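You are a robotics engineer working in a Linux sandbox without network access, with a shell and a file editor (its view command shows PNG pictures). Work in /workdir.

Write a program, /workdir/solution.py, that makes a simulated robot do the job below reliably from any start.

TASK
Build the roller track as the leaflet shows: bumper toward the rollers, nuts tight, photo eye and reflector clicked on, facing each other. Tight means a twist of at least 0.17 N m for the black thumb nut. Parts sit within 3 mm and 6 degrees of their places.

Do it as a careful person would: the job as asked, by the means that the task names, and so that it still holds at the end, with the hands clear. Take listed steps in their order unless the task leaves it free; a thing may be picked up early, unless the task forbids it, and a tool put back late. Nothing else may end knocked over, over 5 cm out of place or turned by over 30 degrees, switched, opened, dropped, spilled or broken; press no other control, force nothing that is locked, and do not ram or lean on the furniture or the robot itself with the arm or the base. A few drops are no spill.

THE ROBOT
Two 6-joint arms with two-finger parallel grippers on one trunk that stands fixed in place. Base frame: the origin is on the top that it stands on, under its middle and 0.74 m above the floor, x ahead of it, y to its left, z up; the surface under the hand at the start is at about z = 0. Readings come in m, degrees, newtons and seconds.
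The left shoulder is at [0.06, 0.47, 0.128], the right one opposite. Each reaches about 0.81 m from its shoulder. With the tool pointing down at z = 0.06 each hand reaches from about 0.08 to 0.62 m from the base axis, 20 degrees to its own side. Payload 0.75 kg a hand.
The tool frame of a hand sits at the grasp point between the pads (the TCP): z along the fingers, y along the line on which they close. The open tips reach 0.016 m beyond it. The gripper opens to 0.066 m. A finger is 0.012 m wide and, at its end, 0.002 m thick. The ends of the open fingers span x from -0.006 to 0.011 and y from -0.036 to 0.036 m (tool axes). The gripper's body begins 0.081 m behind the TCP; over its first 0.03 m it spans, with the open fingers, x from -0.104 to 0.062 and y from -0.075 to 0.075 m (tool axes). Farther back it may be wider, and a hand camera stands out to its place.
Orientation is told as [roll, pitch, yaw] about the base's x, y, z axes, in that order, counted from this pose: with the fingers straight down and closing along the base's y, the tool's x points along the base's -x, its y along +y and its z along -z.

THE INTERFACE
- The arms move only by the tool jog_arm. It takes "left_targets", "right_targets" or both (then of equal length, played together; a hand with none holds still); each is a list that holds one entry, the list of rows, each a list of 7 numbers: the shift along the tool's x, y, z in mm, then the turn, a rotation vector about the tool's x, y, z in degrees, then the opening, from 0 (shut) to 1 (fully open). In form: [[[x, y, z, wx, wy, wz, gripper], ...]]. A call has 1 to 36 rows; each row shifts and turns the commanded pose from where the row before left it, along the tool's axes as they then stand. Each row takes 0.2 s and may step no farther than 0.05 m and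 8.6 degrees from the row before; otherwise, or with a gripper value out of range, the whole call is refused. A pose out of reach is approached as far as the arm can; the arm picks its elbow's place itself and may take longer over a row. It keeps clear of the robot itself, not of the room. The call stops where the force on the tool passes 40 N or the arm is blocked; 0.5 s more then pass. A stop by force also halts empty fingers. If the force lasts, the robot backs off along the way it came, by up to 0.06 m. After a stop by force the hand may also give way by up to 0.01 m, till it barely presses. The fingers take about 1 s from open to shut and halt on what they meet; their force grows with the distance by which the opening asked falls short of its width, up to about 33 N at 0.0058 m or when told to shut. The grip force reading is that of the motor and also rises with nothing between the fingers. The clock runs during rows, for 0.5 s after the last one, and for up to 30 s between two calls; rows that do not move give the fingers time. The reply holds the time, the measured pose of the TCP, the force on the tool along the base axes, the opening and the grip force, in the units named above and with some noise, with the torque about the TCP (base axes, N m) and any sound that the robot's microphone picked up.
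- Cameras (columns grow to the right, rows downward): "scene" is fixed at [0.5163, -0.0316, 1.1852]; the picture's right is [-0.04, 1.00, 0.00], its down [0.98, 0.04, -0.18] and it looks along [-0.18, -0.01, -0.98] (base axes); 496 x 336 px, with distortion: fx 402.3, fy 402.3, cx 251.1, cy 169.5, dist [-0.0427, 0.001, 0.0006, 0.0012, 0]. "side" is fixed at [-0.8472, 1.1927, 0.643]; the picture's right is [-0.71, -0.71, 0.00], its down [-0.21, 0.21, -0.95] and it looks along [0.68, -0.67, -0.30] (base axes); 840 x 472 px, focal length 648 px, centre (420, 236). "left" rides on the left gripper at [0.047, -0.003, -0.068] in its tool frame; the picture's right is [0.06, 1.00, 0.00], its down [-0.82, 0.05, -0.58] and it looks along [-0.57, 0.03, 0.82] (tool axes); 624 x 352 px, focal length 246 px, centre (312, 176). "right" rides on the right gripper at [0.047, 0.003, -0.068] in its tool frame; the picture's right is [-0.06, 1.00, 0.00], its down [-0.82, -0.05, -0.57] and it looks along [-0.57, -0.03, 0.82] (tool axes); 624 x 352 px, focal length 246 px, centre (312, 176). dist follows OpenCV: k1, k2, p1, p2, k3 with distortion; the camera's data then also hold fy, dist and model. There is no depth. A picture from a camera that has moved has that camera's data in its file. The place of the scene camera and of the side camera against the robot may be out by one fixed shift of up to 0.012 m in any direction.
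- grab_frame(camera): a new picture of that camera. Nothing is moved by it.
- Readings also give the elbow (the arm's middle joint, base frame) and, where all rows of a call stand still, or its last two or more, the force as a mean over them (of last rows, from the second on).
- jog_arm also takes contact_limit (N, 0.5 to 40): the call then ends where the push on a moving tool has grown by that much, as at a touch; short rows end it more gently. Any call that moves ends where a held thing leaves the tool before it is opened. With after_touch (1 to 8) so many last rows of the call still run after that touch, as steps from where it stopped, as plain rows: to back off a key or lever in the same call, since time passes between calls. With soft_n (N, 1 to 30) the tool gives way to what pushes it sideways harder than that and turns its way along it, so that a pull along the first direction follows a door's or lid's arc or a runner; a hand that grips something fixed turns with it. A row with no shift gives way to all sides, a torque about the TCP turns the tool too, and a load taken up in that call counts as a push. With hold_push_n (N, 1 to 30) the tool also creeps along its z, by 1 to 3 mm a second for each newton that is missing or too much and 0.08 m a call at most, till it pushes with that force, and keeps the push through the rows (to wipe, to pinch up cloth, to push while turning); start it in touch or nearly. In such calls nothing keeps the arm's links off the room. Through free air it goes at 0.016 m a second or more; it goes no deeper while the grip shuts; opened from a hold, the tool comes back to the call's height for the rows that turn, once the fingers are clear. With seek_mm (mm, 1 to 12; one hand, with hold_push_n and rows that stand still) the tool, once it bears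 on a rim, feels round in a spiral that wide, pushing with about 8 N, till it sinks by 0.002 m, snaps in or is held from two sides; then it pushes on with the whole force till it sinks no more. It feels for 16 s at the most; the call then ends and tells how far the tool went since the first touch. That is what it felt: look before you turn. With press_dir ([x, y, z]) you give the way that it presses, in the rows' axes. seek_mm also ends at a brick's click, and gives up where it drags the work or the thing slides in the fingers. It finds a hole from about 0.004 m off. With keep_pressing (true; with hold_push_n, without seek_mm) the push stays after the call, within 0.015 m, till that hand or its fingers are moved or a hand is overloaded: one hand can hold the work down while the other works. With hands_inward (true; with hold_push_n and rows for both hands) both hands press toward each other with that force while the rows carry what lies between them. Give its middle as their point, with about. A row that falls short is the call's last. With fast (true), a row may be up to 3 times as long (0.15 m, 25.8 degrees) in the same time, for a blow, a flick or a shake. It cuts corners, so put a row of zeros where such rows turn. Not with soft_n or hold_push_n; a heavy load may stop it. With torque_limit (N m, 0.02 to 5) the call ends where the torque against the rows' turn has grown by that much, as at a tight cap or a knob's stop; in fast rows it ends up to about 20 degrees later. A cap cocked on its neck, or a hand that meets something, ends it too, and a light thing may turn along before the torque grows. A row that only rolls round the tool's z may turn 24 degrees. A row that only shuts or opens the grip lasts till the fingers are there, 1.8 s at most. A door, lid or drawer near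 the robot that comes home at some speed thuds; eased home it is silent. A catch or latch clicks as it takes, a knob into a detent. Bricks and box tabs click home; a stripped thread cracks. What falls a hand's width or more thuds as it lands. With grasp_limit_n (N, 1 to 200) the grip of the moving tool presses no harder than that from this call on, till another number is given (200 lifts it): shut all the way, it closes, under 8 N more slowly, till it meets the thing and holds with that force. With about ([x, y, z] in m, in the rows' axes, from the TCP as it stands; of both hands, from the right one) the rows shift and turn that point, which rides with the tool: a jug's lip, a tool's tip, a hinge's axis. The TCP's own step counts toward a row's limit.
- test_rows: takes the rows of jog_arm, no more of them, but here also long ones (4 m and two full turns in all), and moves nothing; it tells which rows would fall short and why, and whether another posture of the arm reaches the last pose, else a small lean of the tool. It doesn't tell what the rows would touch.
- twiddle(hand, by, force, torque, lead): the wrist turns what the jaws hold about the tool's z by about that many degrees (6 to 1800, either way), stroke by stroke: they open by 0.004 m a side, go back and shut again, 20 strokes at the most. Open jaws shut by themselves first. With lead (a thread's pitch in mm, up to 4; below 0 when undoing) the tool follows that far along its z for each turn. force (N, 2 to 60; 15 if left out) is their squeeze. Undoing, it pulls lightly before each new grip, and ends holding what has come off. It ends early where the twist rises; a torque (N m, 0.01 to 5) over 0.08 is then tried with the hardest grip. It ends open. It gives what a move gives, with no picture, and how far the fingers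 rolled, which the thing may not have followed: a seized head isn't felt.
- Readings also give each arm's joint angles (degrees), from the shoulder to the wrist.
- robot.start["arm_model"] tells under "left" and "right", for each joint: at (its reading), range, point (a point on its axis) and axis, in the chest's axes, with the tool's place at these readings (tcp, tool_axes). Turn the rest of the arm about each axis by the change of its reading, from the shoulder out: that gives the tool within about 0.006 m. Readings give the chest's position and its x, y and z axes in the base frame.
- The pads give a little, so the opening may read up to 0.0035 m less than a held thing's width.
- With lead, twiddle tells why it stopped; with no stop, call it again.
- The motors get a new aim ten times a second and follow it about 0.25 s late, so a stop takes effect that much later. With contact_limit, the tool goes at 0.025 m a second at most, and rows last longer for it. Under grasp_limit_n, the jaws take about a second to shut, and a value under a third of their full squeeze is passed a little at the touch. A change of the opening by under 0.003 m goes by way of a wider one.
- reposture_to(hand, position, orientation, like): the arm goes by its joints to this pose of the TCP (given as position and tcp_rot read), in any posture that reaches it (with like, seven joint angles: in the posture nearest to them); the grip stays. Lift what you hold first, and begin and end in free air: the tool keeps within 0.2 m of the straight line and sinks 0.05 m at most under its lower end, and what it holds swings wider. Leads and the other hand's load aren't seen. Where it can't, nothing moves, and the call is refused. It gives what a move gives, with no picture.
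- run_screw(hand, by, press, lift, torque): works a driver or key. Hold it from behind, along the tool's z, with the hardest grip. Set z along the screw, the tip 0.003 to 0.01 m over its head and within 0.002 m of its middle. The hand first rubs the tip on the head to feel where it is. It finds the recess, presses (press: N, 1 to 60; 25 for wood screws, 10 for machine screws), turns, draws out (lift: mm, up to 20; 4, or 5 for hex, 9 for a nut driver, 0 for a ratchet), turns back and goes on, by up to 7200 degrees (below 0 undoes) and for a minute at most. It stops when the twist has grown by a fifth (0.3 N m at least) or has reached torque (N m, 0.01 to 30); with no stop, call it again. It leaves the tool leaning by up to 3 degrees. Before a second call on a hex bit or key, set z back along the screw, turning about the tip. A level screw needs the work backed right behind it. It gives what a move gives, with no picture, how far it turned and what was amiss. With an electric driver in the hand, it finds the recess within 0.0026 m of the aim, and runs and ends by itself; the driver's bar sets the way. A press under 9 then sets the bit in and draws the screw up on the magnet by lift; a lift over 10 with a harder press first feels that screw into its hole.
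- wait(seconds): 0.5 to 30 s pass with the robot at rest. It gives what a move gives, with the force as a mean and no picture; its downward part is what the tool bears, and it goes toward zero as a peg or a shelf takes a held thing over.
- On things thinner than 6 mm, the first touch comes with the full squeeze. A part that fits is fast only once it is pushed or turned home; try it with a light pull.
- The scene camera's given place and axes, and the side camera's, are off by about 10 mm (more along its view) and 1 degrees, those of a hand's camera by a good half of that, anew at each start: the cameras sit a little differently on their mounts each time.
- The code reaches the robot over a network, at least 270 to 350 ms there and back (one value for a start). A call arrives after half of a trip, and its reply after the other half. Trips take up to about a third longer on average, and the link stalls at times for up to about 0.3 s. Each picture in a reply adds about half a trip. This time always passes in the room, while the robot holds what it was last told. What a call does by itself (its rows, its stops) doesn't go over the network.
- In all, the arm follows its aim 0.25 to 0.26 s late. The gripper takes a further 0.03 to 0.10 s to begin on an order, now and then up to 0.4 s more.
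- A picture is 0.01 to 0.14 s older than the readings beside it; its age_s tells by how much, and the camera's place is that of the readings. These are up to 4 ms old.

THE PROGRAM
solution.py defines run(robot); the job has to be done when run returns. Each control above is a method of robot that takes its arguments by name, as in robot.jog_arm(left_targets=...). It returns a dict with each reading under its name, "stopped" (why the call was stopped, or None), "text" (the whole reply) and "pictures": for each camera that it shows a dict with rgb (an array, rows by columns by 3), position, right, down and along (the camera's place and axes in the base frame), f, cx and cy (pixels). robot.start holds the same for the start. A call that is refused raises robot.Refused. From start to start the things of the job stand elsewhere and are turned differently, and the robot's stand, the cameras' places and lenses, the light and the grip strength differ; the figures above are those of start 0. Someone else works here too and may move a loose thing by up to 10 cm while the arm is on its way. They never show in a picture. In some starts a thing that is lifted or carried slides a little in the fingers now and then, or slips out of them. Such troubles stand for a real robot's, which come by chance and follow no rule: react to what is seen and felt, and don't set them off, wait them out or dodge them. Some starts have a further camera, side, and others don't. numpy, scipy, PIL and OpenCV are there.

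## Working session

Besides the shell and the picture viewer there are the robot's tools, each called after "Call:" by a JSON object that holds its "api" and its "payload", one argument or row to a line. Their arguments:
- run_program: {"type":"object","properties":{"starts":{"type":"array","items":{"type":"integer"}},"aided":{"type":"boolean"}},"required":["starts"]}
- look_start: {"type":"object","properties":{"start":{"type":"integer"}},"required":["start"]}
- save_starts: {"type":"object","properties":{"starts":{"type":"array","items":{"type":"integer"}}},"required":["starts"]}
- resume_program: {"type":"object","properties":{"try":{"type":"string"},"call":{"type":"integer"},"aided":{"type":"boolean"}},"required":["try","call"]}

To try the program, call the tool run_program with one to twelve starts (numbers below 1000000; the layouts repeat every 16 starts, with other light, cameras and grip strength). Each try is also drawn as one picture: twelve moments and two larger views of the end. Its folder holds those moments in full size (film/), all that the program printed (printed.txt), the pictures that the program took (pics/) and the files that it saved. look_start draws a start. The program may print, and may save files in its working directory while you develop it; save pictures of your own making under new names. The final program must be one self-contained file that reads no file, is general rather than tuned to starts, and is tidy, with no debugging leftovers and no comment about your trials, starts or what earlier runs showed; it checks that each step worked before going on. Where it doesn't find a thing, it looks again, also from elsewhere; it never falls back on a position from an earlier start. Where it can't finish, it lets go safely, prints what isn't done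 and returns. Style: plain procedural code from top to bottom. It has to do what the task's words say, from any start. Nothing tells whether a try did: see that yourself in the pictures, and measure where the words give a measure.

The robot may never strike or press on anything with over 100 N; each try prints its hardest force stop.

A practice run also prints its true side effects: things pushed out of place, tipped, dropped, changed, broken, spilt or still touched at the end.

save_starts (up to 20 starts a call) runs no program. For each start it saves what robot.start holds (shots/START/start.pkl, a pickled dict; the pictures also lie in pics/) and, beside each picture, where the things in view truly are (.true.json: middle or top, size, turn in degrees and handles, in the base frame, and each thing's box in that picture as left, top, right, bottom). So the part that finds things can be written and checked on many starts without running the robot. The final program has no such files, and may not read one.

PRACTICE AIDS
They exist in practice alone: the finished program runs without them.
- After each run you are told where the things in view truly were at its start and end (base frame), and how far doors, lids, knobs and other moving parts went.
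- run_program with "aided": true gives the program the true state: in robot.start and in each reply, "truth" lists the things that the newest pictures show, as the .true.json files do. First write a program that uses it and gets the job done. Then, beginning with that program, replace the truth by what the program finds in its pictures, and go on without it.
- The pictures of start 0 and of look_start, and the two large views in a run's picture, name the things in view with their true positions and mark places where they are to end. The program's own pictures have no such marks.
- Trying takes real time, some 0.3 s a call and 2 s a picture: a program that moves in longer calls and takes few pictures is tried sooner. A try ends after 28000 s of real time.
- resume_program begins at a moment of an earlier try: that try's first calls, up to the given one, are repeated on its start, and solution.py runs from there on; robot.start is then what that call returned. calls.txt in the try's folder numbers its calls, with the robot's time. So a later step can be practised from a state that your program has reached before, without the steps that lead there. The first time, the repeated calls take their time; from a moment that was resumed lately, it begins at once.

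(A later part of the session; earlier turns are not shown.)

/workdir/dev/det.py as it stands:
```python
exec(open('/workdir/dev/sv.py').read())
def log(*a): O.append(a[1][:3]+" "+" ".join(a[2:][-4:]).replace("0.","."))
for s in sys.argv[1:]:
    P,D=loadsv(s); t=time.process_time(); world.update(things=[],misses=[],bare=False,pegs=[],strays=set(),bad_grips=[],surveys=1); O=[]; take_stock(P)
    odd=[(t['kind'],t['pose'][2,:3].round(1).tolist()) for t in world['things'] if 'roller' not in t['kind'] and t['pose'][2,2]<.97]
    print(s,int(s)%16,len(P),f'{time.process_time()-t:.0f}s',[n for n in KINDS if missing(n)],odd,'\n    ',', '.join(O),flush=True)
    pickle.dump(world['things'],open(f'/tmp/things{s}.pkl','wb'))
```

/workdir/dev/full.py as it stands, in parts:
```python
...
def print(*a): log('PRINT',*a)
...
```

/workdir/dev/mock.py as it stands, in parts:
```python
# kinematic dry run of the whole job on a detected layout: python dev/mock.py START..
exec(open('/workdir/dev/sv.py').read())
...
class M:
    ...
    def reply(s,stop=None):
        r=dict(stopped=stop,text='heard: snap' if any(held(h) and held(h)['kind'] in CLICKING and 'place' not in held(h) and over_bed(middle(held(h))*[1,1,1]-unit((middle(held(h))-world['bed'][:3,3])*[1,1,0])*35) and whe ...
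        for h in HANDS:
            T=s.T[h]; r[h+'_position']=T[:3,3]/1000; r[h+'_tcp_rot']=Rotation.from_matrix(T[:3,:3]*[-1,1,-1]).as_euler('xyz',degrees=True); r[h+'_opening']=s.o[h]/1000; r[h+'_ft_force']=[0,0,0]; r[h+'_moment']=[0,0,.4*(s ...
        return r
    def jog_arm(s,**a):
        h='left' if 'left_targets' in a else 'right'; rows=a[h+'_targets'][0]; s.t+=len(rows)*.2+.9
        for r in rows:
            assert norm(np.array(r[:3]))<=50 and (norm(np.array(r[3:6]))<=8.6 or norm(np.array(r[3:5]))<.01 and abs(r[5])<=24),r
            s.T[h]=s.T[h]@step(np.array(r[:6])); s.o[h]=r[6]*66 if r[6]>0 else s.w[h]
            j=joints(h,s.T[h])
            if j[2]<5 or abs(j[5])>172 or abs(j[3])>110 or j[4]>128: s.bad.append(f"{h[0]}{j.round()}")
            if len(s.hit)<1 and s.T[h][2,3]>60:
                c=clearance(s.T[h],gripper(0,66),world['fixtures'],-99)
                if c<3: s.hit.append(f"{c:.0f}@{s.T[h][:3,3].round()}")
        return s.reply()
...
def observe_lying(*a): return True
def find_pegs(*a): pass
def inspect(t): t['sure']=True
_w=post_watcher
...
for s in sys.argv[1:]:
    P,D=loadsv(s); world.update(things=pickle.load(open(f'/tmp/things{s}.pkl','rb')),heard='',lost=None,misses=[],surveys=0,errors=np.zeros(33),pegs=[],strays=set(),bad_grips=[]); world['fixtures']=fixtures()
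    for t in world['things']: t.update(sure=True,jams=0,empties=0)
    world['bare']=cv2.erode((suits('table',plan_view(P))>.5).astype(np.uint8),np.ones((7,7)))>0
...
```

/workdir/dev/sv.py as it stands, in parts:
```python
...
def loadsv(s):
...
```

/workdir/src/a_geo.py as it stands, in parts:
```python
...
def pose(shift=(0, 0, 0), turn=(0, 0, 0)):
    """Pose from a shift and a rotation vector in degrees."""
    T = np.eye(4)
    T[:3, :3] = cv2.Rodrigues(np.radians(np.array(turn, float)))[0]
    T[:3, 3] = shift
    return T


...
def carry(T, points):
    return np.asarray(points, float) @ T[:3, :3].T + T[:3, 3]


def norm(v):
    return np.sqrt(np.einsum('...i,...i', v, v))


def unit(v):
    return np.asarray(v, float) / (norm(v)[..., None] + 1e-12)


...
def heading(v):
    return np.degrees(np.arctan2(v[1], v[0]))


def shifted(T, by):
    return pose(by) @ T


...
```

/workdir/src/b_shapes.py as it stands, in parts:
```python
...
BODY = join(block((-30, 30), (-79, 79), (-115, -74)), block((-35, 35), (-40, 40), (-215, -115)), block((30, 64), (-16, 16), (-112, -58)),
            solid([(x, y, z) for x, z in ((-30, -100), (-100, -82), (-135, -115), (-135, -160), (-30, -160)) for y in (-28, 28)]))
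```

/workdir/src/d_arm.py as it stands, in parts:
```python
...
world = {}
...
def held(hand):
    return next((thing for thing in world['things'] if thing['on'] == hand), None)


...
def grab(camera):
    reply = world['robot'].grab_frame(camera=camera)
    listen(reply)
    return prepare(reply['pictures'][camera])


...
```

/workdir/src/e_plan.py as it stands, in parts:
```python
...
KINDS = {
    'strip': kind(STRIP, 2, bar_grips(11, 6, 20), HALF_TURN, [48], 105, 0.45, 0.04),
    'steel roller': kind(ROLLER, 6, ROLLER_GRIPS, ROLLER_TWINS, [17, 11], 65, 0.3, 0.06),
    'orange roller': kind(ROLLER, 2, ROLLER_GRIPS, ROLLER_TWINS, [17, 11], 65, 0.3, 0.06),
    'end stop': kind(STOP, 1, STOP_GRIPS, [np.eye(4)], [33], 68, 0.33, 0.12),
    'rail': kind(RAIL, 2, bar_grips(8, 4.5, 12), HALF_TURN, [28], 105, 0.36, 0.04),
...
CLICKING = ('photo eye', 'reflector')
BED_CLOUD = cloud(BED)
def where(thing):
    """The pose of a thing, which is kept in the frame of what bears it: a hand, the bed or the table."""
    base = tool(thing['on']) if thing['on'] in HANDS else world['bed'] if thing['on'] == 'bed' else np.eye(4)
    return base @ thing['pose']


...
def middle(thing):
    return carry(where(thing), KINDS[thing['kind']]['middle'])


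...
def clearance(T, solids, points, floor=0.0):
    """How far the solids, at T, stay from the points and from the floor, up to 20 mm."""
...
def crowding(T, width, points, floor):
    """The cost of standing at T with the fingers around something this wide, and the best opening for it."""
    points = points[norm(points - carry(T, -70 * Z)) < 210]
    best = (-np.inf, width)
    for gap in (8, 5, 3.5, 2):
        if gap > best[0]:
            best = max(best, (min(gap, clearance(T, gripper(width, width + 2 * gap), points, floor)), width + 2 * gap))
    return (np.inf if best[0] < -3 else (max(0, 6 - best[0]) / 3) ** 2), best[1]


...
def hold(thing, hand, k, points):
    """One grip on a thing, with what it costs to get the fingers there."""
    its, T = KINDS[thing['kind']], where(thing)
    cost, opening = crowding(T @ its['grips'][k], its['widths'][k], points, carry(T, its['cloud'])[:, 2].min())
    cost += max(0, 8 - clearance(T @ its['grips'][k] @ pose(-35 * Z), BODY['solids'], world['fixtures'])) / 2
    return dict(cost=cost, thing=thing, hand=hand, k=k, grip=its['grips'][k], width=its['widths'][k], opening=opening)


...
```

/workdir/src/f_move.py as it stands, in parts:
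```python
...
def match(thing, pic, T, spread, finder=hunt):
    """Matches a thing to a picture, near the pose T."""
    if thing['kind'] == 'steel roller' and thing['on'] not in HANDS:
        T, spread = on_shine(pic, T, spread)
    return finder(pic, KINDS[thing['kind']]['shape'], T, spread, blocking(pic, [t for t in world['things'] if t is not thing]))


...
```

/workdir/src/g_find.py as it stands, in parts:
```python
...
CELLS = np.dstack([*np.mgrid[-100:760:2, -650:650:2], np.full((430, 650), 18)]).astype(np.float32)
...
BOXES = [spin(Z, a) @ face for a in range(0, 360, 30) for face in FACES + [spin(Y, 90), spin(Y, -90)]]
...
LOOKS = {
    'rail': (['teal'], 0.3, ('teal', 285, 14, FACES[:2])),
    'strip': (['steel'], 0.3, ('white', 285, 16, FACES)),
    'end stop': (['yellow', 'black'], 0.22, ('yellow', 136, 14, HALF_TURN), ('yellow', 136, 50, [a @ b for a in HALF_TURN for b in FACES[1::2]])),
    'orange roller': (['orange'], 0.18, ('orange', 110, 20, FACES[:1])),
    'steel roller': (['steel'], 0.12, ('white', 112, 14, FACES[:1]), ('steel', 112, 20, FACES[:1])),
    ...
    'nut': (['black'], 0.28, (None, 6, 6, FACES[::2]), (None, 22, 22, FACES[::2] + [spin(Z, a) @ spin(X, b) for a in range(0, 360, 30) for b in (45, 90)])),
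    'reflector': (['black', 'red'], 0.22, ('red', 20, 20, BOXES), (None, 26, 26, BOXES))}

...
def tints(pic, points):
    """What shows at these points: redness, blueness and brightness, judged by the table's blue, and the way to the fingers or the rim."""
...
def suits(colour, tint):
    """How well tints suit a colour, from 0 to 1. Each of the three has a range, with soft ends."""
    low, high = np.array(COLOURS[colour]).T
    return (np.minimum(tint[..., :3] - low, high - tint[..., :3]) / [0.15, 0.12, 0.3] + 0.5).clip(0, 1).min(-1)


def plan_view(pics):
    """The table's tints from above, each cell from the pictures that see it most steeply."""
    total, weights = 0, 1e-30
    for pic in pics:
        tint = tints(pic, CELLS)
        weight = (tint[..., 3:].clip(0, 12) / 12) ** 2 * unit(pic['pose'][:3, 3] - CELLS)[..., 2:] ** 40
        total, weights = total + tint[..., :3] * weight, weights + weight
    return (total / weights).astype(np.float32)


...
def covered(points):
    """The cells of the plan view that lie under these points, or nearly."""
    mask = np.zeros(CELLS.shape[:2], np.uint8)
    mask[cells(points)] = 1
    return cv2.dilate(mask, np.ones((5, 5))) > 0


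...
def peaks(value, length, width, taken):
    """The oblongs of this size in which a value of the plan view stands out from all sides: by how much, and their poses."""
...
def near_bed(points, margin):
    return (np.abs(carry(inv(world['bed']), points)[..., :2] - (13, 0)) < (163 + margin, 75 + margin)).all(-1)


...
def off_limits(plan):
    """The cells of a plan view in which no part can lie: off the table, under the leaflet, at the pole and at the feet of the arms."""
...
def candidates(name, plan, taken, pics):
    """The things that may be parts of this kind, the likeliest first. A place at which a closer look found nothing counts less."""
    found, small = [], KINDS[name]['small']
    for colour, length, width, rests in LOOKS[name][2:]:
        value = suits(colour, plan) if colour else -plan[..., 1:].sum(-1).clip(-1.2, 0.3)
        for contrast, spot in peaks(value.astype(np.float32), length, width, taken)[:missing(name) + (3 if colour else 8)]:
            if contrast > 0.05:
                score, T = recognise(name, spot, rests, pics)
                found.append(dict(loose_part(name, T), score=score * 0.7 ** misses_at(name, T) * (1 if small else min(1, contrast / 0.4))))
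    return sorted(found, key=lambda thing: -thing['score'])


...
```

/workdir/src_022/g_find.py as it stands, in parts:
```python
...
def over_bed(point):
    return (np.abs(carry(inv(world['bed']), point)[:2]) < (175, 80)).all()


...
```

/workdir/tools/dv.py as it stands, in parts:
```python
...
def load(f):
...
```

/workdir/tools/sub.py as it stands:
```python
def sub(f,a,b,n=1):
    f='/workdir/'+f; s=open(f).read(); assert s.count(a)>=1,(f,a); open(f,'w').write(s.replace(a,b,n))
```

View /workdir/v/a.png

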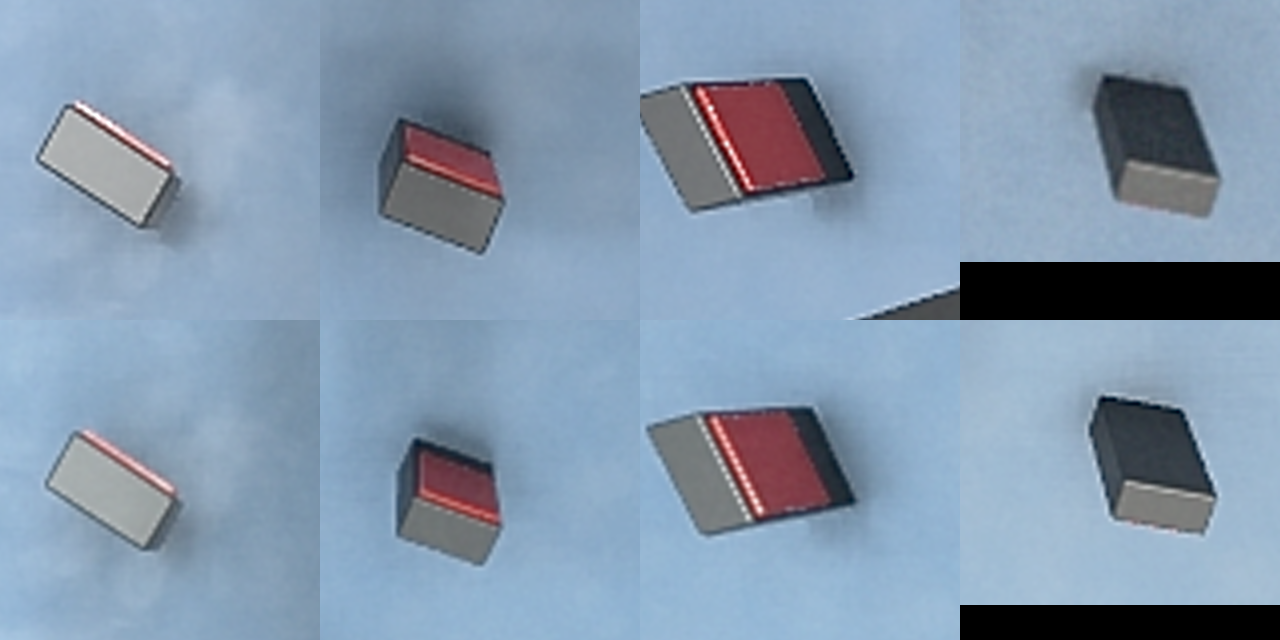

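```bash
cd /workdir && for d in runs/022_start*; do sed -n '/fit the reflector/,$p' $d/log.txt | grep INSPECT | head -3| cut -c1-40 | tr '\n' ' '; echo; done; cat > /tmp/t.py <<'EOF'
exec(open('/workdir/dev/sv.py').read())
for s in sys.argv[1:]:
    P,D=loadsv(s); A=pickle.load(open(f'/tmp/things{s}.pkl','rb')); world.update(things=[t for t in A if t['kind']!='reflector'],misses=[],bare=False)
    true=np.array([56,142,18.]) if int(s)%16==6 else middle([t for t in A if t['kind']=='reflector'][0])
    plan=plan_view(P); taken=off_limits(plan)| near_bed(CELLS, 4) | covered(carry(world['bed'], BED_CLOUD))
    for t in world['things']: taken|=covered(carry(where(t),KINDS[t['kind']]['cloud']))
    T=[tints(p,CELLS) for p in P]
    steep=[unit(p['pose'][:3,3]-CELLS)[...,2] for p in P]
    med=np.dstack([cv2.medianBlur((plan[...,k]*60+128).clip(0,255).astype(np.uint8),41) for k in range(3)]).astype(np.float32)/60-128/60
    V=dict(red=(suits('red',plan),20),dark=(-plan[..., 1:].sum(-1).clip(-1.2, 0.3),26),
      redmax=(np.max([suits('red',t)*(t[...,3]>0)*(z>.65) for t,z in zip(T,steep)],0),20),
      odd=(norm((plan-med)*[2,2,1]).clip(0,.6),22),
      darkmin=(np.sum([(-t[...,1:3].sum(-1).clip(-1.2,.3))*(t[...,3]>0)*z**8 for t,z in zip(T,steep)],0)/(1e-9+np.sum([(t[...,3]>0)*z**8 for t,z in zip(T,steep)],0)),24))
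    o=[]
    for k,(v,l) in V.items():
        pk=peaks(v.astype(np.float32),l,l,taken); d=[norm((T_[:3,3]-true)[:2]) for c,T_ in pk]; r=[i for i,x in enumerate(d) if x<20]
        o.append(f"{k} "+(f"#{r[0]} c{pk[r[0]][0]:.2f} d{d[r[0]]:.0f}" if r else '-').ljust(15))
    print(s,str(int(s)%16).rjust(2),*o,flush=True)
EOF
(python /tmp/t.py 32 49 66 51 36 37 54 39 80 81 82 83 84 > /tmp/d1.txt 2>&1 &) ; python /tmp/t.py 56 41 58 59 28 29 62 31 85 86 92 93 95 > /tmp/d2.txt 2>&1; sleep 5; cat /tmp/d1.txt /tmp/d2.txt
```

```text
[828 1668s] INSPECT 0.4909332964980414 [ 
[763 1600s] INSPECT 0.5786199925355896 [ 
[848 1715s] INSPECT 0.5151813665616335 [ [875 1781s] INSPECT 0.4615740576576202 [ [978 2018s] INSPECT 0.44784125393368746  
[727 1504s] INSPECT 0.4896183395093361 [ [755 1574s] INSPECT 0.4646160577275787 [ 
[963 2097s] INSPECT 0.46365555955783994  [1042 2276s] INSPECT 0.4110399245271899  
[863 1750s] INSPECT 0.5083615162432767 [ [890 1823s] INSPECT 0.4582606233795393 [ 
[905 2464s] INSPECT 0.20757692642141803  [921 2515s] INSPECT 0.21241689815152162  [936 2564s] INSPECT 0.2904967095146196 [ 
[883 1746s] INSPECT 0.4735392138357799 [ 
[736 1574s] INSPECT 0.4444356578761249 [ [769 1661s] INSPECT 0.4406912513664975 [ 
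[770 1623s] INSPECT 0.5716119597732666 [ [795 1682s] INSPECT 0.5229295826403507 [ 
32  0 red -               dark #1 c0.24 d6     redmax #0 c0.16 d12    odd #0 c0.31 d2     darkmin #1 c0.21 d8    
49  1 red #0 c0.21 d12    dark -               redmax #0 c0.50 d6     odd #12 c0.16 d3    darkmin #0 c0.22 d3    
66  2 red #0 c0.12 d11    dark #0 c0.37 d2     redmax #0 c0.14 d16    odd #3 c0.24 d2     darkmin #0 c0.31 d6    
51  3 red -               dark #0 c0.61 d4     redmax #0 c0.59 d3     odd #6 c0.20 d6     darkmin #0 c0.49 d4    
36  4 red #0 c0.19 d7     dark #0 c0.29 d3     redmax #0 c0.54 d6     odd #2 c0.25 d3     darkmin #0 c0.26 d8    
37  5 red #0 c0.18 d9     dark -               redmax #0 c0.22 d17    odd #24 c0.11 d6    darkmin #0 c0.19 d6    
54  6 red -               dark -               redmax #0 c0.69 d2     odd #2 c0.29 d4     darkmin #0 c0.24 d4    
39  7 red -               dark #0 c0.54 d0     redmax #0 c0.15 d11    odd #12 c0.17 d9    darkmin #0 c0.37 d5    
80  0 red -               dark #0 c0.27 d3     redmax -               odd #1 c0.32 d2     darkmin #0 c0.26 d7    
81  1 red #0 c0.19 d9     dark -               redmax #0 c0.54 d3     odd #21 c0.12 d17   darkmin #1 c0.22 d4    
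82  2 red #0 c0.09 d13    dark #0 c0.40 d2     redmax #0 c0.11 d16    odd #4 c0.30 d2     darkmin #0 c0.36 d2    
83  3 red -               dark #0 c0.61 d3     redmax #0 c0.58 d4     odd #5 c0.22 d6     darkmin #0 c0.48 d2    
84  4 red #0 c0.17 d8     dark #1 c0.28 d5     redmax #0 c0.53 d5     odd #0 c0.32 d5     darkmin #0 c0.28 d6    
56  8 red -               dark #0 c0.38 d8     redmax #0 c0.33 d7     odd #14 c0.17 d5    darkmin #0 c0.29 d9    
41  9 red #0 c0.56 d5     dark #0 c0.51 d11    redmax #0 c0.48 d1     odd #6 c0.18 d13    darkmin #0 c0.39 d11   
58 10 red #0 c0.18 d12    dark #51 c0.02 d5    redmax #0 c0.37 d10    odd #2 c0.25 d3     darkmin #0 c0.17 d7    
59 11 red #0 c0.11 d11    dark #0 c0.26 d4     redmax #0 c0.30 d11    odd #1 c0.28 d3     darkmin #0 c0.21 d10   
28 12 red -               dark #0 c0.44 d5     redmax #0 c0.47 d6     odd #0 c0.30 d2     darkmin #0 c0.39 d5    
29 13 red #0 c0.74 d6     dark #30 c0.10 d15   redmax #0 c0.64 d6     odd #11 c0.16 d9    darkmin -              
62 14 red #0 c0.70 d5     dark #0 c0.65 d7     redmax #0 c0.56 d4     odd #32 c0.10 d15   darkmin #0 c0.55 d6    
31 15 red #0 c0.15 d12    dark #13 c0.14 d16   redmax #0 c0.32 d2     odd #11 c0.15 d16   darkmin #9 c0.12 d6    
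85  5 red #0 c0.17 d8     dark #8 c0.18 d3     redmax #1 c0.13 d16    odd #33 c0.10 d5    darkmin #3 c0.16 d12   
86  6 red -               dark -               redmax #0 c0.63 d6     odd #0 c0.30 d2     darkmin #0 c0.28 d6    
92 12 red -               dark #0 c0.46 d7     redmax #0 c0.55 d4     odd #6 c0.19 d7     darkmin #0 c0.38 d9    
93 13 red #0 c0.75 d7     dark #10 c0.17 d12   redmax #0 c0.52 d7     odd #14 c0.16 d10   darkmin #1 c0.16 d10   
95 15 red #0 c0.16 d15    dark -               redmax #0 c0.36 d2     odd #33 c0.08 d15   darkmin #12 c0.14 d6   
```

```bash
cd /workdir && cat > /tmp/e.py <<'EOF'
exec(open('tools/sub.py').read())
sub('src/g_find.py','''def plan_view(pics):
    """The table's tints from above, each cell from the pictures that see it most steeply."""
    total, weights = 0, 1e-30
    for pic in pics:
        tint = tints(pic, CELLS)
        weight = (tint[..., 3:].clip(0, 12) / 12) ** 2 * unit(pic['pose'][:3, 3] - CELLS)[..., 2:] ** 40
''','''def plan_view(pics, steepness=40):
    """The table's tints from above, each cell from the pictures that see it most steeply."""
    total, weights = 0, 1e-30
    for pic in pics:
        tint = tints(pic, CELLS)
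        weight = (tint[..., 3:].clip(0, 12) / 12) ** 2 * unit(pic['pose'][:3, 3] - CELLS)[..., 2:] ** steepness
''')
sub('src/g_find.py','''    found, small = [], KINDS[name]['small']
    for colour, length, width, rests in LOOKS[name][2:]:
        value = suits(colour, plan) if colour else -plan[..., 1:].sum(-1).clip(-1.2, 0.3)
''','''    found, small = [], KINDS[name]['small']
    plans = [plan, plan_view(pics, 8)] if name in CLICKING else [plan]   # a top may glare where it is seen from straight above
    for (colour, length, width, rests), plan in itertools.product(LOOKS[name][2:], plans):
        value = suits(colour, plan) if colour else -plan[..., 1:].sum(-1).clip(-1.2, 0.3)
''')
EOF
cat > /tmp/t.py <<'EOF'
exec(open('/workdir/dev/sv.py').read())
def plan_view(pics, steepness=40):
    total, weights = 0, 1e-30
    for pic in pics:
        tint = tints(pic, CELLS)
        weight = (tint[..., 3:].clip(0, 12) / 12) ** 2 * unit(pic['pose'][:3, 3] - CELLS)[..., 2:] ** steepness
        total, weights = total + tint[..., :3] * weight, weights + weight
    return (total / weights).astype(np.float32)
for s in sys.argv[1:]:
  P,D=loadsv(s); A=pickle.load(open(f'/tmp/things{s}.pkl','rb')); plan=plan_view(P); o=[]; PL={k:plan_view(P,k) for k in (4,8)}
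  for name,col in (('reflector','red'),('reflector',None),('photo eye','blue')):
    world.update(things=[t for t in A if t['kind'] not in (name,'reflector')],misses=[],bare=False)
    true=np.array([56,142,18.]) if int(s)%16==6 and name=='reflector' else middle([t for t in A if t['kind']==name][0])
    taken=off_limits(plan)| near_bed(CELLS, 4) | covered(carry(world['bed'], BED_CLOUD))
    for t in world['things']: taken|=covered(carry(where(t),KINDS[t['kind']]['cloud']))
    for k,pl in PL.items():
        v=suits(col,pl) if col else -pl[..., 1:].sum(-1).clip(-1.2, 0.3); l=20 if col=='red' else 24
        pk=peaks(v.astype(np.float32),l,l,taken); d=[norm((T_[:3,3]-true)[:2]) for c,T_ in pk]; r=[i for i,x in enumerate(d) if x<20]
        o.append(f"{col}{k} "+(f"#{r[0]} c{pk[r[0]][0]:.2f} d{d[r[0]]:.0f}" if r else '-').ljust(13))
  print(s,str(int(s)%16).rjust(2),*o,flush=True)
EOF
(python /tmp/t.py 32 49 66 51 36 37 54 39 80 81 82 83 84 > /tmp/d1.txt 2>&1 &) ; python /tmp/t.py 56 41 58 59 28 29 62 31 85 86 92 93 95 > /tmp/d2.txt 2>&1; sleep 5; cat /tmp/d1.txt /tmp/d2.txt
```

```text
32  0 red4 -             red8 -             None4 #0 c0.24 d10  None8 #1 c0.21 d8   blue4 #0 c0.54 d4   blue8 #0 c0.53 d3  
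49  1 red4 #0 c0.37 d7   red8 #0 c0.37 d8   None4 #0 c0.26 d4   None8 #0 c0.22 d3   blue4 #0 c0.73 d2   blue8 #0 c0.70 d2  
66  2 red4 -             red8 -             None4 #0 c0.33 d6   None8 #0 c0.36 d6   blue4 #0 c0.54 d3   blue8 #0 c0.55 d3  
51  3 red4 -             red8 -             None4 #0 c0.44 d3   None8 #0 c0.47 d3   blue4 #0 c0.64 d3   blue8 #0 c0.66 d3  
36  4 red4 #0 c0.14 d7   red8 #0 c0.12 d7   None4 #0 c0.25 d4   None8 #1 c0.19 d4   blue4 #0 c0.69 d4   blue8 #0 c0.74 d4  
37  5 red4 #0 c0.09 d7   red8 #0 c0.14 d7   None4 #0 c0.19 d7   None8 #0 c0.16 d7   blue4 #0 c0.79 d3   blue8 #0 c0.78 d5  
54  6 red4 #0 c0.42 d6   red8 #0 c0.30 d6   None4 #0 c0.29 d4   None8 #0 c0.24 d4   blue4 #0 c0.44 d7   blue8 #0 c0.50 d1  
39  7 red4 -             red8 -             None4 #0 c0.35 d12  None8 #0 c0.37 d5   blue4 #0 c0.65 d1   blue8 #0 c0.60 d3  
80  0 red4 -             red8 -             None4 #0 c0.26 d5   None8 #0 c0.21 d5   blue4 #0 c0.56 d4   blue8 #0 c0.59 d4  
81  1 red4 #0 c0.43 d5   red8 #0 c0.37 d5   None4 #0 c0.26 d5   None8 #1 c0.20 d5   blue4 #0 c0.63 d3   blue8 #0 c0.53 d3  
82  2 red4 -             red8 -             None4 #0 c0.34 d2   None8 #0 c0.35 d2   blue4 #0 c0.50 d3   blue8 #0 c0.50 d3  
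83  3 red4 #0 c0.10 d2   red8 #0 c0.09 d2   None4 #0 c0.45 d3   None8 #0 c0.48 d3   blue4 #0 c0.69 d4   blue8 #0 c0.73 d4  
84  4 red4 #0 c0.20 d6   red8 #0 c0.17 d6   None4 #0 c0.35 d2   None8 #0 c0.33 d3   blue4 #0 c0.58 d6   blue8 #0 c0.69 d6  
56  8 red4 -             red8 -             None4 #0 c0.30 d7   None8 #0 c0.29 d9   blue4 #0 c0.48 d7   blue8 #0 c0.72 d4  
41  9 red4 #0 c0.76 d5   red8 #0 c0.70 d5   None4 #0 c0.46 d10  None8 #0 c0.43 d11  blue4 #0 c0.51 d7   blue8 #0 c0.50 d7  
58 10 red4 #0 c0.09 d12  red8 #0 c0.12 d12  None4 #0 c0.20 d9   None8 #3 c0.17 d9   blue4 #0 c0.45 d6   blue8 #0 c0.54 d3  
59 11 red4 -             red8 -             None4 #0 c0.22 d10  None8 #0 c0.19 d10  blue4 #0 c0.61 d5   blue8 #0 c0.67 d3  
28 12 red4 #0 c0.14 d8   red8 #0 c0.13 d8   None4 #0 c0.40 d6   None8 #0 c0.39 d6   blue4 #0 c0.15 d14  blue8 #0 c0.19 d14 
29 13 red4 #0 c0.76 d6   red8 #0 c0.76 d6   None4 -             None8 -             blue4 #0 c0.40 d6   blue8 #0 c0.50 d2  
62 14 red4 #0 c0.75 d5   red8 #0 c0.74 d5   None4 #0 c0.47 d8   None8 #0 c0.50 d7   blue4 #0 c0.25 d11  blue8 #0 c0.26 d11 
31 15 red4 #0 c0.48 d4   red8 #0 c0.21 d12  None4 #0 c0.23 d4   None8 #8 c0.14 d6   blue4 #0 c0.22 d18  blue8 #0 c0.27 d13 
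85  5 red4 #0 c0.09 d8   red8 #0 c0.12 d8   None4 #3 c0.20 d5   None8 #6 c0.17 d5   blue4 #0 c0.76 d4   blue8 #0 c0.77 d4  
86  6 red4 #0 c0.49 d6   red8 #0 c0.16 d6   None4 #0 c0.32 d7   None8 #0 c0.25 d6   blue4 #0 c0.47 d3   blue8 #0 c0.49 d1  
92 12 red4 -             red8 -             None4 #0 c0.34 d9   None8 #0 c0.36 d9   blue4 #0 c0.14 d13  blue8 #0 c0.17 d14 
93 13 red4 #0 c0.73 d7   red8 #0 c0.74 d7   None4 #7 c0.16 d14  None8 #7 c0.15 d14  blue4 #0 c0.46 d7   blue8 #0 c0.50 d5  
95 15 red4 #0 c0.47 d5   red8 #0 c0.17 d13  None4 #0 c0.29 d4   None8 #6 c0.16 d6   blue4 #0 c0.20 d15  blue8 #0 c0.26 d13 
```

```bash
cd /workdir && cat > /tmp/e.py <<'EOF'
exec(open('tools/sub.py').read())
sub('src/g_find.py','''def plan_view(pics):
    """The table's tints from above, each cell from the pictures that see it most steeply."""''','''def plan_view(pics, steepness=40):
    """The table's tints from above, each cell mainly from the pictures that see it most steeply."""''')
sub('src/g_find.py',"CELLS)[..., 2:] ** 40","CELLS)[..., 2:] ** steepness")
sub('src/g_find.py','''    found, small = [], KINDS[name]['small']
    for colour''','''    found, small = [], KINDS[name]['small']
    if name == 'reflector':   # its top may glare from straight above, so its sides have to show too
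        plan = plan_view(pics, 4)
    for colour''')
sub('src/g_find.py',"""(['black', 'red'], 0.22, ('red', 20, 20, BOXES), (None, 26, 26, BOXES))""","""(['black', 'red'], 0.3, ('red', 20, 20, BOXES), (None, 24, 24, BOXES))""")
EOF
python /tmp/e.py; (python dev/det.py 32 49 66 51 36 37 54 39 80 81 82 83 84 > /tmp/d1.txt 2>&1 &) ; python dev/det.py 56 41 58 59 28 29 62 31 85 86 92 93 95 > /tmp/d2.txt 2>&1; sleep 20; cat /tmp/d1.txt /tmp/d2.txt | cut -c1-200 | sed 's/rai.*pho /pho /' | paste - -
```

```text
32 0 20 23s [] [] 	     pho .35, nut .63 .63 .54 .54, ref .38 .25 .24
49 1 19 25s [] [] 	     pho .54, nut .59 .53 .51 .51, ref .59 .59 .21
66 2 20 23s [] [('photo eye', [-1.0, 0.0, -0.1])] 	     pho .39, nut .59 .58 .58 .53, ref .43 .18 .18
51 3 20 22s [] [('nut', [0.1, 0.6, 0.8])] 	     pho .48, nut .65 .65 .62 .62, ref .43 .29 .23
36 4 20 21s [] [] 	     pho .48, nut .68 .68 .63 .63, ref .44 .43 .25
37 5 20 22s [] [('nut', [0.0, 1.0, 0.0])] 	     pho .54, nut .56 .49 .48 .42, ref .48 .47 .19
54 6 20 22s [] [] 	     pho .52, nut .62 .58 .58 .54, ref .45 .45 .27
39 7 20 21s [] [] 	     pho .53, nut .66 .65 .65 .63, ref .40 .30 .28
80 0 20 22s [] [] 	     pho .37, nut .56 .56 .53 .31, ref .39 .26 .24
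81 1 20 23s [] [] 	     pho .50, nut .57 .54 .54 .54, ref .56 .56 .20
82 2 20 22s [] [] 	     pho .28, nut .56 .55 .55 .55, ref .41 .21 .20
83 3 20 22s [] [('nut', [0.1, 0.6, 0.8])] 	     pho .46, nut .69 .69 .68 .68, ref .43 .43 .21
84 4 20 22s [] [] 	     pho .34, nut .52 .52 .48 .41, ref .41 .40 .24
56 8 20 22s [] [('reflector', [-0.1, 0.3, 0.9])] 	     pho .46, nut .63 .63 .63 .63, ref .36 .15 .14
41 9 20 24s [] [] 	     pho .38, nut .60 .60 .60 .59, ref .40 .39 .24
58 10 20 24s [] [] 	     pho .40, nut .71 .67 .67 .67, ref .49 .49 .37
59 11 20 21s [] [] 	     pho .39, nut .48 .47 .44 .44, ref .40 .39 .18
28 12 20 24s [] [] 	     pho .37 .36, nut .57 .56 .51 .51, ref .42 .40 .25
29 13 20 23s [] [('reflector', [1.0, -0.0, -0.0])] 	     pho .49 .47, nut .63 .63 .63 .63, ref .47 .25 .24
62 14 20 21s [] [] 	     pho .60 .58, nut .57 .56 .53 .52, ref .51 .51 .19
31 15 20 22s [] [('strip', [0.0, -1.0, -0.0])] 	     pho .51 .50, nut .51 .46 .46 .45, ref .63 .60 .28
85 5 20 23s [] [('nut', [0.0, 1.0, -0.0]), ('nut', [-0.0, 1.0, -0.1])] 	     pho .48, nut .42 .37 .30 .30, ref .47 .44 .20
86 6 20 24s [] [] 	     pho .47 .46, nut .68 .68 .67 .64, ref .45 .44 .24
92 12 20 24s [] [] 	     pho .49 .46, nut .61 .61 .61 .58, ref .45 .20 .19
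93 13 20 22s [] [('reflector', [1.0, -0.0, -0.0])] 	     pho .43, nut .64 .64 .60 .59, ref .48 .48 .22
95 15 20 23s [] [('strip', [0.0, -1.0, -0.0])] 	     pho .57 .53, nut .58 .55 .55 .55, ref .58 .58 .22
```

```bash
cd /workdir && cat > /tmp/e.py <<'EOF'
exec(open('tools/sub.py').read())
f='dev/mock.py'
sub(f,"over_bed(middle(held(h))*[1,1,1]-unit((middle(held(h))-world['bed'][:3,3])*[1,1,0])*35) and where(held(h))[2,3]<35","near_bed(middle(held(h)),30) and 30<where(held(h))[2,3]<35")
sub(f,"def find_pegs(*a): pass\n","def grab(c): return dict(pose=np.eye(4))\ndef match(thing,pic,T,*a): return dict(match=.9,pose=T)\n")
sub(f,"pegs=[],strays=set(),bad_grips=[])","overview={},scene_error=np.zeros(3),bad_grips=[])")
sub(f,"t.update(sure=True,jams=0,empties=0)","t.update(sure=True,jams=0,empties=0,near=np.zeros((0,3)))")
EOF
python /tmp/e.py; (python dev/mock.py 32 49 66 51 36 37 54 39 > /tmp/d1.txt 2>&1 &) ; timeout 560 python dev/mock.py 56 41 58 59 28 29 62 31 > /tmp/d2.txt 2>&1; sleep 10; cat /tmp/d1.txt /tmp/d2.txt | cut -c1-900
```

```text
The roller track is built.
32 cpu 83 sim 1298 str:l4.2H/30/22 str:l0.4/1/0 ora:r0.6/18/21 ora:r3.4/21/21 ste:r0.2/0/30 ste:r0.2/0/0 ste:r0.2/0/0 ste:r0.2/1/0 ste:r1.2/29/33 ste:l8.2/30/0 end:l0.6/22/22 W1 rai:l4.8H/37/15 rai:l0.7/2/0 nut:r0.4/7/10 r-150..150 nut:r0.3/7/10 r-150..150 nut:r1.6/35/30 l-150..150 nut:r0.4/1/0 l-150..150 pho:l3.6/31/30 ref:l0.1/2/0
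The roller track is built.
49 cpu 36 sim 1215 str:l2.2/15/15 str:l0.1/0/0 ora:r0.2/1/30 ora:r0.2/1/30 ste:r0.2/0/30 ste:r0.2/1/30 ste:r0.2/1/0 ste:r0.4/15/0 ste:r0.9/15/21 ste:r1.3/15/0 end:l0.4/23/23 W1 rai:l2.9/15/15 rai:l0.7/0/0 nut:r0.5/8/10 r-150..150 nut:r0.4/2/0 r-150..150 nut:r1.4/35/40 l-150..150 nut:r0.6/9/10 l-150..150 pho:l0.7/21/20 ref:l0.0/1/0
The roller track is built.
66 cpu 34 sim 1214 str:l0.2/0/0 str:l0.1/4/0 ste:r0.3/15/21 ste:r0.3/0/30 ste:r0.3/0/30 ste:r0.4/0/30 ste:r0.5/0/30 ste:r2.4/15/0 ora:r0.2/0/0 ora:r0.2/0/0 end:l0.0/0/0 W1 rai:l0.8/3/0 rai:l0.7/3/0 nut:r0.4/5/10 r-150..150 nut:r0.4/8/10 l-150..150 nut:r2.1/35/40 l-150..150 nut:r1.5/25/30 l-150..150 <0 [] ['3@[178.   3. 162.]']> ref:l0.6/10/10 pho:l8.3/48/50
The roller track is built.
51 cpu 81 sim 1258 str:l0.7/16/15 str:l0.1/1/0 ste:r0.2/6/30 ste:r0.2/0/30 ste:r0.3/1/30 ste:r0.3/0/0 ste:r0.4/15/21 ste:l8.6/30/0 ora:r0.2/0/0 ora:r0.2/0/0 end:l3.4H/30/30 W1 rai:l1.3/1/0 rai:l0.7/1/0 nut:r0.3/9/10 r-150..150 nut:r0.4/2/0 r-150..150 nut:r1.2/15/40 l-150..150 nut:r0.7/23/20 l-150..150 ref:r0.1/9/10 pho:l0.1/10/10
The roller track is built.
36 cpu 32 sim 1284 str:l0.9/7/7 str:l0.3/0/0 ste:r0.1/1/15 ste:r0.3/0/30 ste:r0.2/2/0 ste:r0.3/0/0 ste:r0.9/30/33 ste:r1.2/15/0 ora:r0.2/0/0 ora:r0.2/0/0 end:l3.4H/30/30 W1 rai:l1.6/8/7 rai:l1.1/1/0 nut:r0.4/2/0 r-150..150 nut:r0.4/6/10 r-150..150 nut:r0.7/18/20 l-150..150 nut:r0.7/6/10 l-150..150 ref:r1.2/19/20 pho:r0.1/11/10
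The roller track is built.
37 cpu 39 sim 1223 str:l0.7/15/15 str:l0.1/1/0 ste:l0.1/0/0 ste:r0.2/0/30 ste:r0.4/0/30 ste:r0.4/15/21 ste:r0.7/16/21 ste:l1.6/15/15 ora:r0.2/1/15 ora:r4.3/30/15 end:l3.4H/30/30 W1 rai:l1.4/2/0 rai:l0.7/2/0 nut:r0.4/5/0 r-150..150 nut:r0.4/9/10 r-150..150 nut:r1.2/33/40 l-150..150 nut:r8.2/42/50 l-150..150 <0 [] ['-0@[227.  78.  78.]']> ref:l1.1/30/30 pho:l0.2/9/10
The roller track is built.
54 cpu 41 sim 1229 str:l0.9/15/15 str:l0.3/0/0 ora:r0.6/15/21 ora:r0.3/0/30 ste:r0.2/0/30 ste:r0.2/0/30 ste:r0.3/0/30 ste:r0.3/0/0 ste:r1.3/15/0 ste:r3.2/21/21 end:l0.3/22/22 W1 rai:l1.5/0/0 rai:l0.7/1/0 nut:r0.6/11/20 r-150..150 nut:r0.4/2/0 r-150..150 nut:r2.1/37/40 l-150..150 nut:r0.9/22/20 l-150..150 pho:l1.1/21/20 ref:l0.3/10/10
The roller track is built.
39 cpu 48 sim 1204 str:l0.1/0/0 str:l0.1/1/0 ste:r0.6/0/45 ste:r0.3/1/30 ste:r0.3/1/30 ste:r0.4/31/30 ste:r0.5/0/15 ste:r2.3/15/0 ora:r0.2/0/0 ora:r0.5/15/21 end:l2.8/37/38 W1 rai:l0.7/0/0 rai:l0.7/4/0 nut:r0.4/1/0 r-150..150 nut:r0.4/2/0 r-150..150 nut:l1.4/23/20 l-150..150 nut:r1.4/27/30 l-150..150 ref:l0.1/1/0 pho:l0.1/10/10
The roller track is built.
56 cpu 41 sim 1252 str:l0.5/0/0 str:l0.1/1/0 ste:r0.3/0/30 ste:r0.4/15/21 ste:r0.9/0/30 ste:r0.2/0/0 ste:r1.1/0/15 ste:r3.6/33/33 ora:r0.2/0/0 ora:r1.0/15/21 end:l3.4H/30/30 W1 rai:l1.1/1/0 rai:l0.7/2/0 nut:r0.3/8/10 r-150..150 nut:r0.4/2/0 r-150..150 nut:r1.3/29/30 l-150..150 nut:r0.6/22/20 l-150..150 ref:l1.1/40/30 pho:r0.0/1/0
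The roller track is built.
41 cpu 91 sim 1256 str:l0.5/7/8 str:l0.1/2/0 ste:r0.3/0/30 ste:r0.2/0/30 ste:r0.2/0/30 ste:r0.3/15/30 ste:r1.3/15/0 ste:l10.5/33/15 ora:r0.2/1/0 ora:r1.7/15/0 end:l3.4H/30/30 W1 rai:l1.1/1/0 rai:l0.7/1/0 nut:r0.4/3/0 r-150..150 nut:r0.4/4/0 r-150..150 nut:r1.4/41/40 l-150..150 nut:r1.2/28/20 l-150..150 ref:r0.2/11/10 pho:r0.0/2/0
The roller track is built.
58 cpu 43 sim 1264 str:l1.1/15/15 str:l0.4/8/7 ste:r0.2/1/15 ste:r0.3/0/30 ste:r0.3/0/0 ste:r0.3/0/15 ste:r3.1/21/21 ste:r3.6/33/33 ora:r0.2/0/0 ora:r0.2/0/0 end:l3.4H/30/30 W1 rai:r1.0/0/0 rai:l1.0/1/0 nut:r0.3/9/10 r-150..150 nut:r0.3/9/10 r-150..150 nut:r0.9/24/20 l-150..150 nut:r1.3/32/30 l-150..150 <0 [] ['1@[ 606. -309.   62.]']> ref:r0.0/1/0 pho:r0.1/10/10
The roller track is built.
59 cpu 80 sim 1213 str:l0.7/14/15 str:l0.1/2/0 ste:r0.2/4/30 ste:r0.5/15/21 ste:r0.5/1/30 ste:r0.9/0/0 ste:r0.2/1/15 ste:l6.7/30/15 ora:r0.2/0/0 ora:r0.2/0/15 end:l3.4H/30/30 W1 rai:l1.5/15/15 rai:l0.7/3/0 nut:r0.3/7/10 r-150..150 nut:r0.3/8/10 r-150..150 nut:r1.2/33/30 l-150..150 nut:r0.8/17/20 l-150..150 ref:l1.6/42/40 pho:l0.2/9/10
The roller track is built.
28 cpu 96 sim 1312 str:l4.0H/37/15 str:l0.1/0/0 ora:r0.1/1/0 ora:r0.4/0/0 ste:r0.2/0/0 ste:r0.2/1/0 ste:r0.2/0/0 ste:r0.3/16/0 ste:r0.3/0/0 ste:l6.4/30/0 end:l0.4/22/23 W1 rai:l4.7H/30/23 rai:l0.7/1/0 nut:r0.4/4/0 r-150..150 nut:r0.3/4/10 r-150..150 nut:r0.4/12/10 l-150..150 nut:r0.4/8/10 r30..140 pho:r0.6/22/20 ref:l0.0/0/0
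The roller track is built.
29 cpu 32 sim 1239 str:l0.6/0/0 str:l0.1/0/0 ste:r0.3/0/30 ste:r0.3/0/30 ste:r0.2/0/30 ste:r0.3/1/30 ste:r0.3/0/0 ste:r0.9/15/21 ora:r0.2/1/0 ora:r0.6/15/21 end:l3.4H/30/30 W1 rai:l1.2/0/0 rai:l0.7/1/0 nut:r0.3/8/10 r-150..150 nut:r0.3/9/10 r-150..150 nut:r1.2/31/40 l-150..150 nut:r1.0/18/20 l-150..150 <0 [] ['-5@[ 558. -286.   67.]']> ref:r8.4/52/40 pho:r0.0/0/0
The roller track is built.
62 cpu 42 sim 1228 str:l0.1/0/0 str:l0.1/0/0 ste:l0.3/14/15 ste:r0.4/1/30 ste:r0.4/0/30 ste:r0.4/15/21 ste:l1.1/15/21 ste:r2.2/22/21 ora:r0.2/0/15 ora:r0.2/0/0 end:l3.4H/30/30 W1 rai:l0.7/1/0 rai:l0.7/3/0 nut:r0.4/6/10 r-150..150 nut:r0.4/8/10 r-150..150 nut:r2.9/38/40 l-150..150 nut:r1.6/44/40 l-150..150 ref:l0.6/21/20 pho:l0.0/1/0
The roller track is built.
31 cpu 76 sim 1302 str:l0.5/0/0 str:l3.1H/15/0 ste:r0.2/0/30 ste:r0.2/0/30 ste:r0.4/15/21 ste:r0.9/0/0 ste:r0.2/0/15 ste:l4.1/30/0 ora:r0.2/1/0 ora:r4.6/30/15 end:l3.4H/30/30 W1 rai:l1.0/1/0 rai:l0.8/1/0 nut:r0.3/7/10 r-150..150 nut:r0.4/2/0 r-150..150 nut:r1.4/33/30 l-150..150 nut:r0.9/23/20 l-150..150 ref:l0.6/33/30 pho:l0.3/21/20
```

```bash
cd /workdir && sed -i 's/if len(s.hit)<1 and s.T\[h\]\[2,3\]>60:/if len(s.hit)<6 and s.T[h][2,3]>5:/; s/gripper(0,66),world\[.fixtures.\],-99)/gripper(0,int(s.o[h])),world["fixtures"],-99)/; s/s.hit.append(f"{c:.0f}@{s.T\[h\]\[:3,3\].round()}")/s.hit.append(f"{c:.0f}@{s.T[h][:3,3].round()}"+"<".join(sys._getframe(k).f_code.co_name for k in (3,4,5)))/' dev/mock.py && (python dev/mock.py 37 66 > /tmp/d1.txt 2>&1 &) ; timeout 560 python dev/mock.py 29 58 > /tmp/d2.txt 2>&1; sleep 10; cat /tmp/d1.txt /tmp/d2.txt | grep -o "<0 .*>"; python - <<'EOF'
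exec(open('/workdir/dev/sv.py').read())
for s in (29,58,37):
    loadsv(s); print(world['leaflet'][:3,3],heading(world['leaflet'][:3,0]),[middle(t).round() for t in pickle.load(open(f'/tmp/things{s}.pkl','rb')) if t['kind']=='nut'])
EOF
```

```text
<0 [] ['-0@[227.  78.  78.]follow<let_go<put', '-3@[222.  75.  84.]follow<let_go<put', '-2@[219.  73.  94.]follow<let_go<put', '-5@[215.  71. 105.]follow<let_go<put']>
<0 [] ['3@[178.   3. 162.]follow<travel<bring_over', '1@[177.  20. 158.]follow<travel<bring_over', '0@[177.  36. 153.]follow<travel<bring_over', '-0@[176.  53. 147.]follow<travel<bring_over', '-1@[176.  69. 139.]follow<travel<bring_over', '1@[175.  86. 130.]follow<travel<bring_over']>
<0 [] ['2@[ 558. -286.   37.]follow<take<fetch', '-0@[ 558. -286.   47.]follow<take<fetch', '-2@[ 558. -286.   57.]follow<take<fetch', '-5@[ 558. -286.   67.]follow<take<fetch', '-7@[ 558. -286.   77.]follow<take<fetch', '2@[ 558. -286.  103.]follow<travel<bring_over']>
[521.61 -44.03   0.  ] -1.5384014527814822 [array([ 554., -352.,    8.]), array([ 257., -303.,   16.]), array([ 558., -285.,    8.]), array([ 240., -418.,   14.])]
[542.3  -62.62   0.  ] -0.5597851508420512 [array([ 473., -451.,   15.]), array([ 263., -454.,   16.]), array([ 612., -303.,    7.]), array([ 290., -515.,    8.])]
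[542.58 -34.8    0.  ] -2.128380950217925 [array([ 317., -229.,   15.]), array([ 193., -367.,    8.]), array([ 231., -508.,    7.]), array([ 226., -445.,   13.])]
```

```bash
cd /workdir && cat > /tmp/e.py <<'EOF'
exec(open('tools/sub.py').read())
sub('src/e_plan.py','''    """The cost of standing at T with the fingers around something this wide, and the best opening for it."""
    points = points[norm(points - carry(T, -70 * Z)) < 210]
    best = (-np.inf, width)
''','''    """The cost of standing at T with the fingers around something this wide, and of leaving from there. Also the best opening."""
    far = norm(points - carry(T, -70 * Z))
    points, tall = points[far < 210], points[(far < 260) & (points[:, 2] > 70)]
    room = min(clearance(away, BODY['solids'], tall, -99) for away in (shifted(T @ pose(-35 * Z), 15 * Z), shifted(T, 55 * Z)))
    best = (-np.inf, width)
''')
sub('src/e_plan.py',"(max(0, 6 - best[0]) / 3) ** 2), best[1]","(max(0, 6 - best[0]) / 3) ** 2 + max(0, 10 - room) / 2), best[1]")
sub('src/e_plan.py',"""    cost += max(0, 8 - clearance(T @ its['grips'][k] @ pose(-35 * Z), BODY['solids'], world['fixtures'])) / 2
""","")
EOF
python /tmp/e.py; (python dev/mock.py 37 66 32 28 > /tmp/d1.txt 2>&1 &) ; timeout 560 python dev/mock.py 29 58 41 54 > /tmp/d2.txt 2>&1; sleep 30; cat /tmp/d1.txt /tmp/d2.txt
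```

```text
The roller track is built.
37 cpu 39 sim 1224 str:l0.7/15/15 str:l0.1/1/0 ste:l0.1/0/0 ste:r0.2/0/30 ste:r0.4/0/30 ste:r0.4/15/21 ste:r0.7/16/21 ste:l1.6/15/15 ora:r0.2/1/15 ora:r4.3/30/15 end:l3.4H/30/30 W1 rai:l1.4/2/0 rai:l0.7/2/0 nut:r0.4/5/0 r-150..150 nut:r0.4/9/10 r-150..150 nut:r1.2/33/40 l-150..150 nut:r8.2/42/50 l-150..150 ref:l1.1/30/30 pho:l0.2/9/10
The roller track is built.
66 cpu 31 sim 1207 str:l0.2/0/0 str:l0.1/4/0 ste:r0.3/15/21 ste:r0.3/0/30 ste:r0.3/0/30 ste:r0.4/0/30 ste:r0.5/0/30 ste:r2.4/15/0 ora:r0.2/0/0 ora:r0.2/0/0 end:l0.0/0/0 W1 rai:l0.8/3/0 rai:l0.7/3/0 nut:r0.4/5/10 r-150..150 nut:r0.4/8/10 l-150..150 nut:r2.1/35/40 l-150..150 nut:r1.7/25/30 l-150..150 ref:l0.6/10/10 pho:l8.3/48/50
The roller track is built.
32 cpu 77 sim 1298 str:l4.2H/30/22 str:l0.4/1/0 ora:r0.6/18/21 ora:r3.4/21/21 ste:r0.2/0/30 ste:r0.2/0/0 ste:r0.2/0/0 ste:r0.2/1/0 ste:r1.2/29/33 ste:l8.2/30/0 end:l0.6/22/22 W1 rai:l4.8H/37/15 rai:l0.7/2/0 nut:r0.4/7/10 r-150..150 nut:r0.3/7/10 r-150..150 nut:r1.6/35/30 l-150..150 nut:r0.4/1/0 l-150..150 pho:l3.6/31/30 ref:l0.1/2/0
The roller track is built.
29 cpu 31 sim 1234 str:l0.6/0/0 str:l0.1/0/0 ste:r0.3/0/30 ste:r0.3/0/30 ste:r0.2/0/30 ste:r0.3/1/30 ste:r0.3/0/0 ste:r0.9/15/21 ora:r0.2/1/0 ora:r0.6/15/21 end:l3.4H/30/30 W1 rai:l1.2/0/0 rai:l0.7/1/0 nut:r0.3/8/10 r-150..150 nut:r0.3/9/10 r-150..150 nut:r1.2/31/40 l-150..150 nut:r1.3/19/20 l-150..150 ref:r8.4/52/40 pho:r0.0/0/0
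The roller track is built.
58 cpu 38 sim 1264 str:l1.1/15/15 str:l0.4/8/7 ste:r0.2/1/15 ste:r0.3/0/30 ste:r0.3/0/0 ste:r0.3/0/15 ste:r3.1/21/21 ste:r3.6/33/33 ora:r0.2/0/0 ora:r0.2/0/0 end:l3.4H/30/30 W1 rai:r1.0/0/0 rai:l1.0/1/0 nut:r0.3/9/10 r-150..150 nut:r0.3/9/10 r-150..150 nut:r0.9/24/20 l-150..150 nut:r1.3/32/30 l-150..150 ref:r0.0/1/0 pho:r0.1/10/10
The roller track is built.
41 cpu 79 sim 1256 str:l0.5/7/8 str:l0.1/2/0 ste:r0.3/0/30 ste:r0.2/0/30 ste:r0.2/0/30 ste:r0.3/15/30 ste:r1.3/15/0 ste:l10.5/33/15 ora:r0.2/1/0 ora:r1.7/15/0 end:l3.4H/30/30 W1 rai:l1.1/1/0 rai:l0.7/1/0 nut:r0.4/3/0 r-150..150 nut:r0.4/4/0 r-150..150 nut:r1.4/41/40 l-150..150 nut:r1.2/28/20 l-150..150 ref:r0.2/11/10 pho:r0.0/2/0
The roller track is built.
54 cpu 37 sim 1229 str:l0.9/15/15 str:l0.3/0/0 ora:r0.6/15/21 ora:r0.3/0/30 ste:r0.2/0/30 ste:r0.2/0/30 ste:r0.3/0/30 ste:r0.3/0/0 ste:r1.3/15/0 ste:r3.2/21/21 end:l0.3/22/22 W1 rai:l1.5/0/0 rai:l0.7/1/0 nut:r0.6/11/20 r-150..150 nut:r0.4/2/0 r-150..150 nut:r2.1/37/40 l-150..150 nut:r0.9/22/20 l-150..150 pho:l1.1/21/20 ref:l0.3/10/10
```

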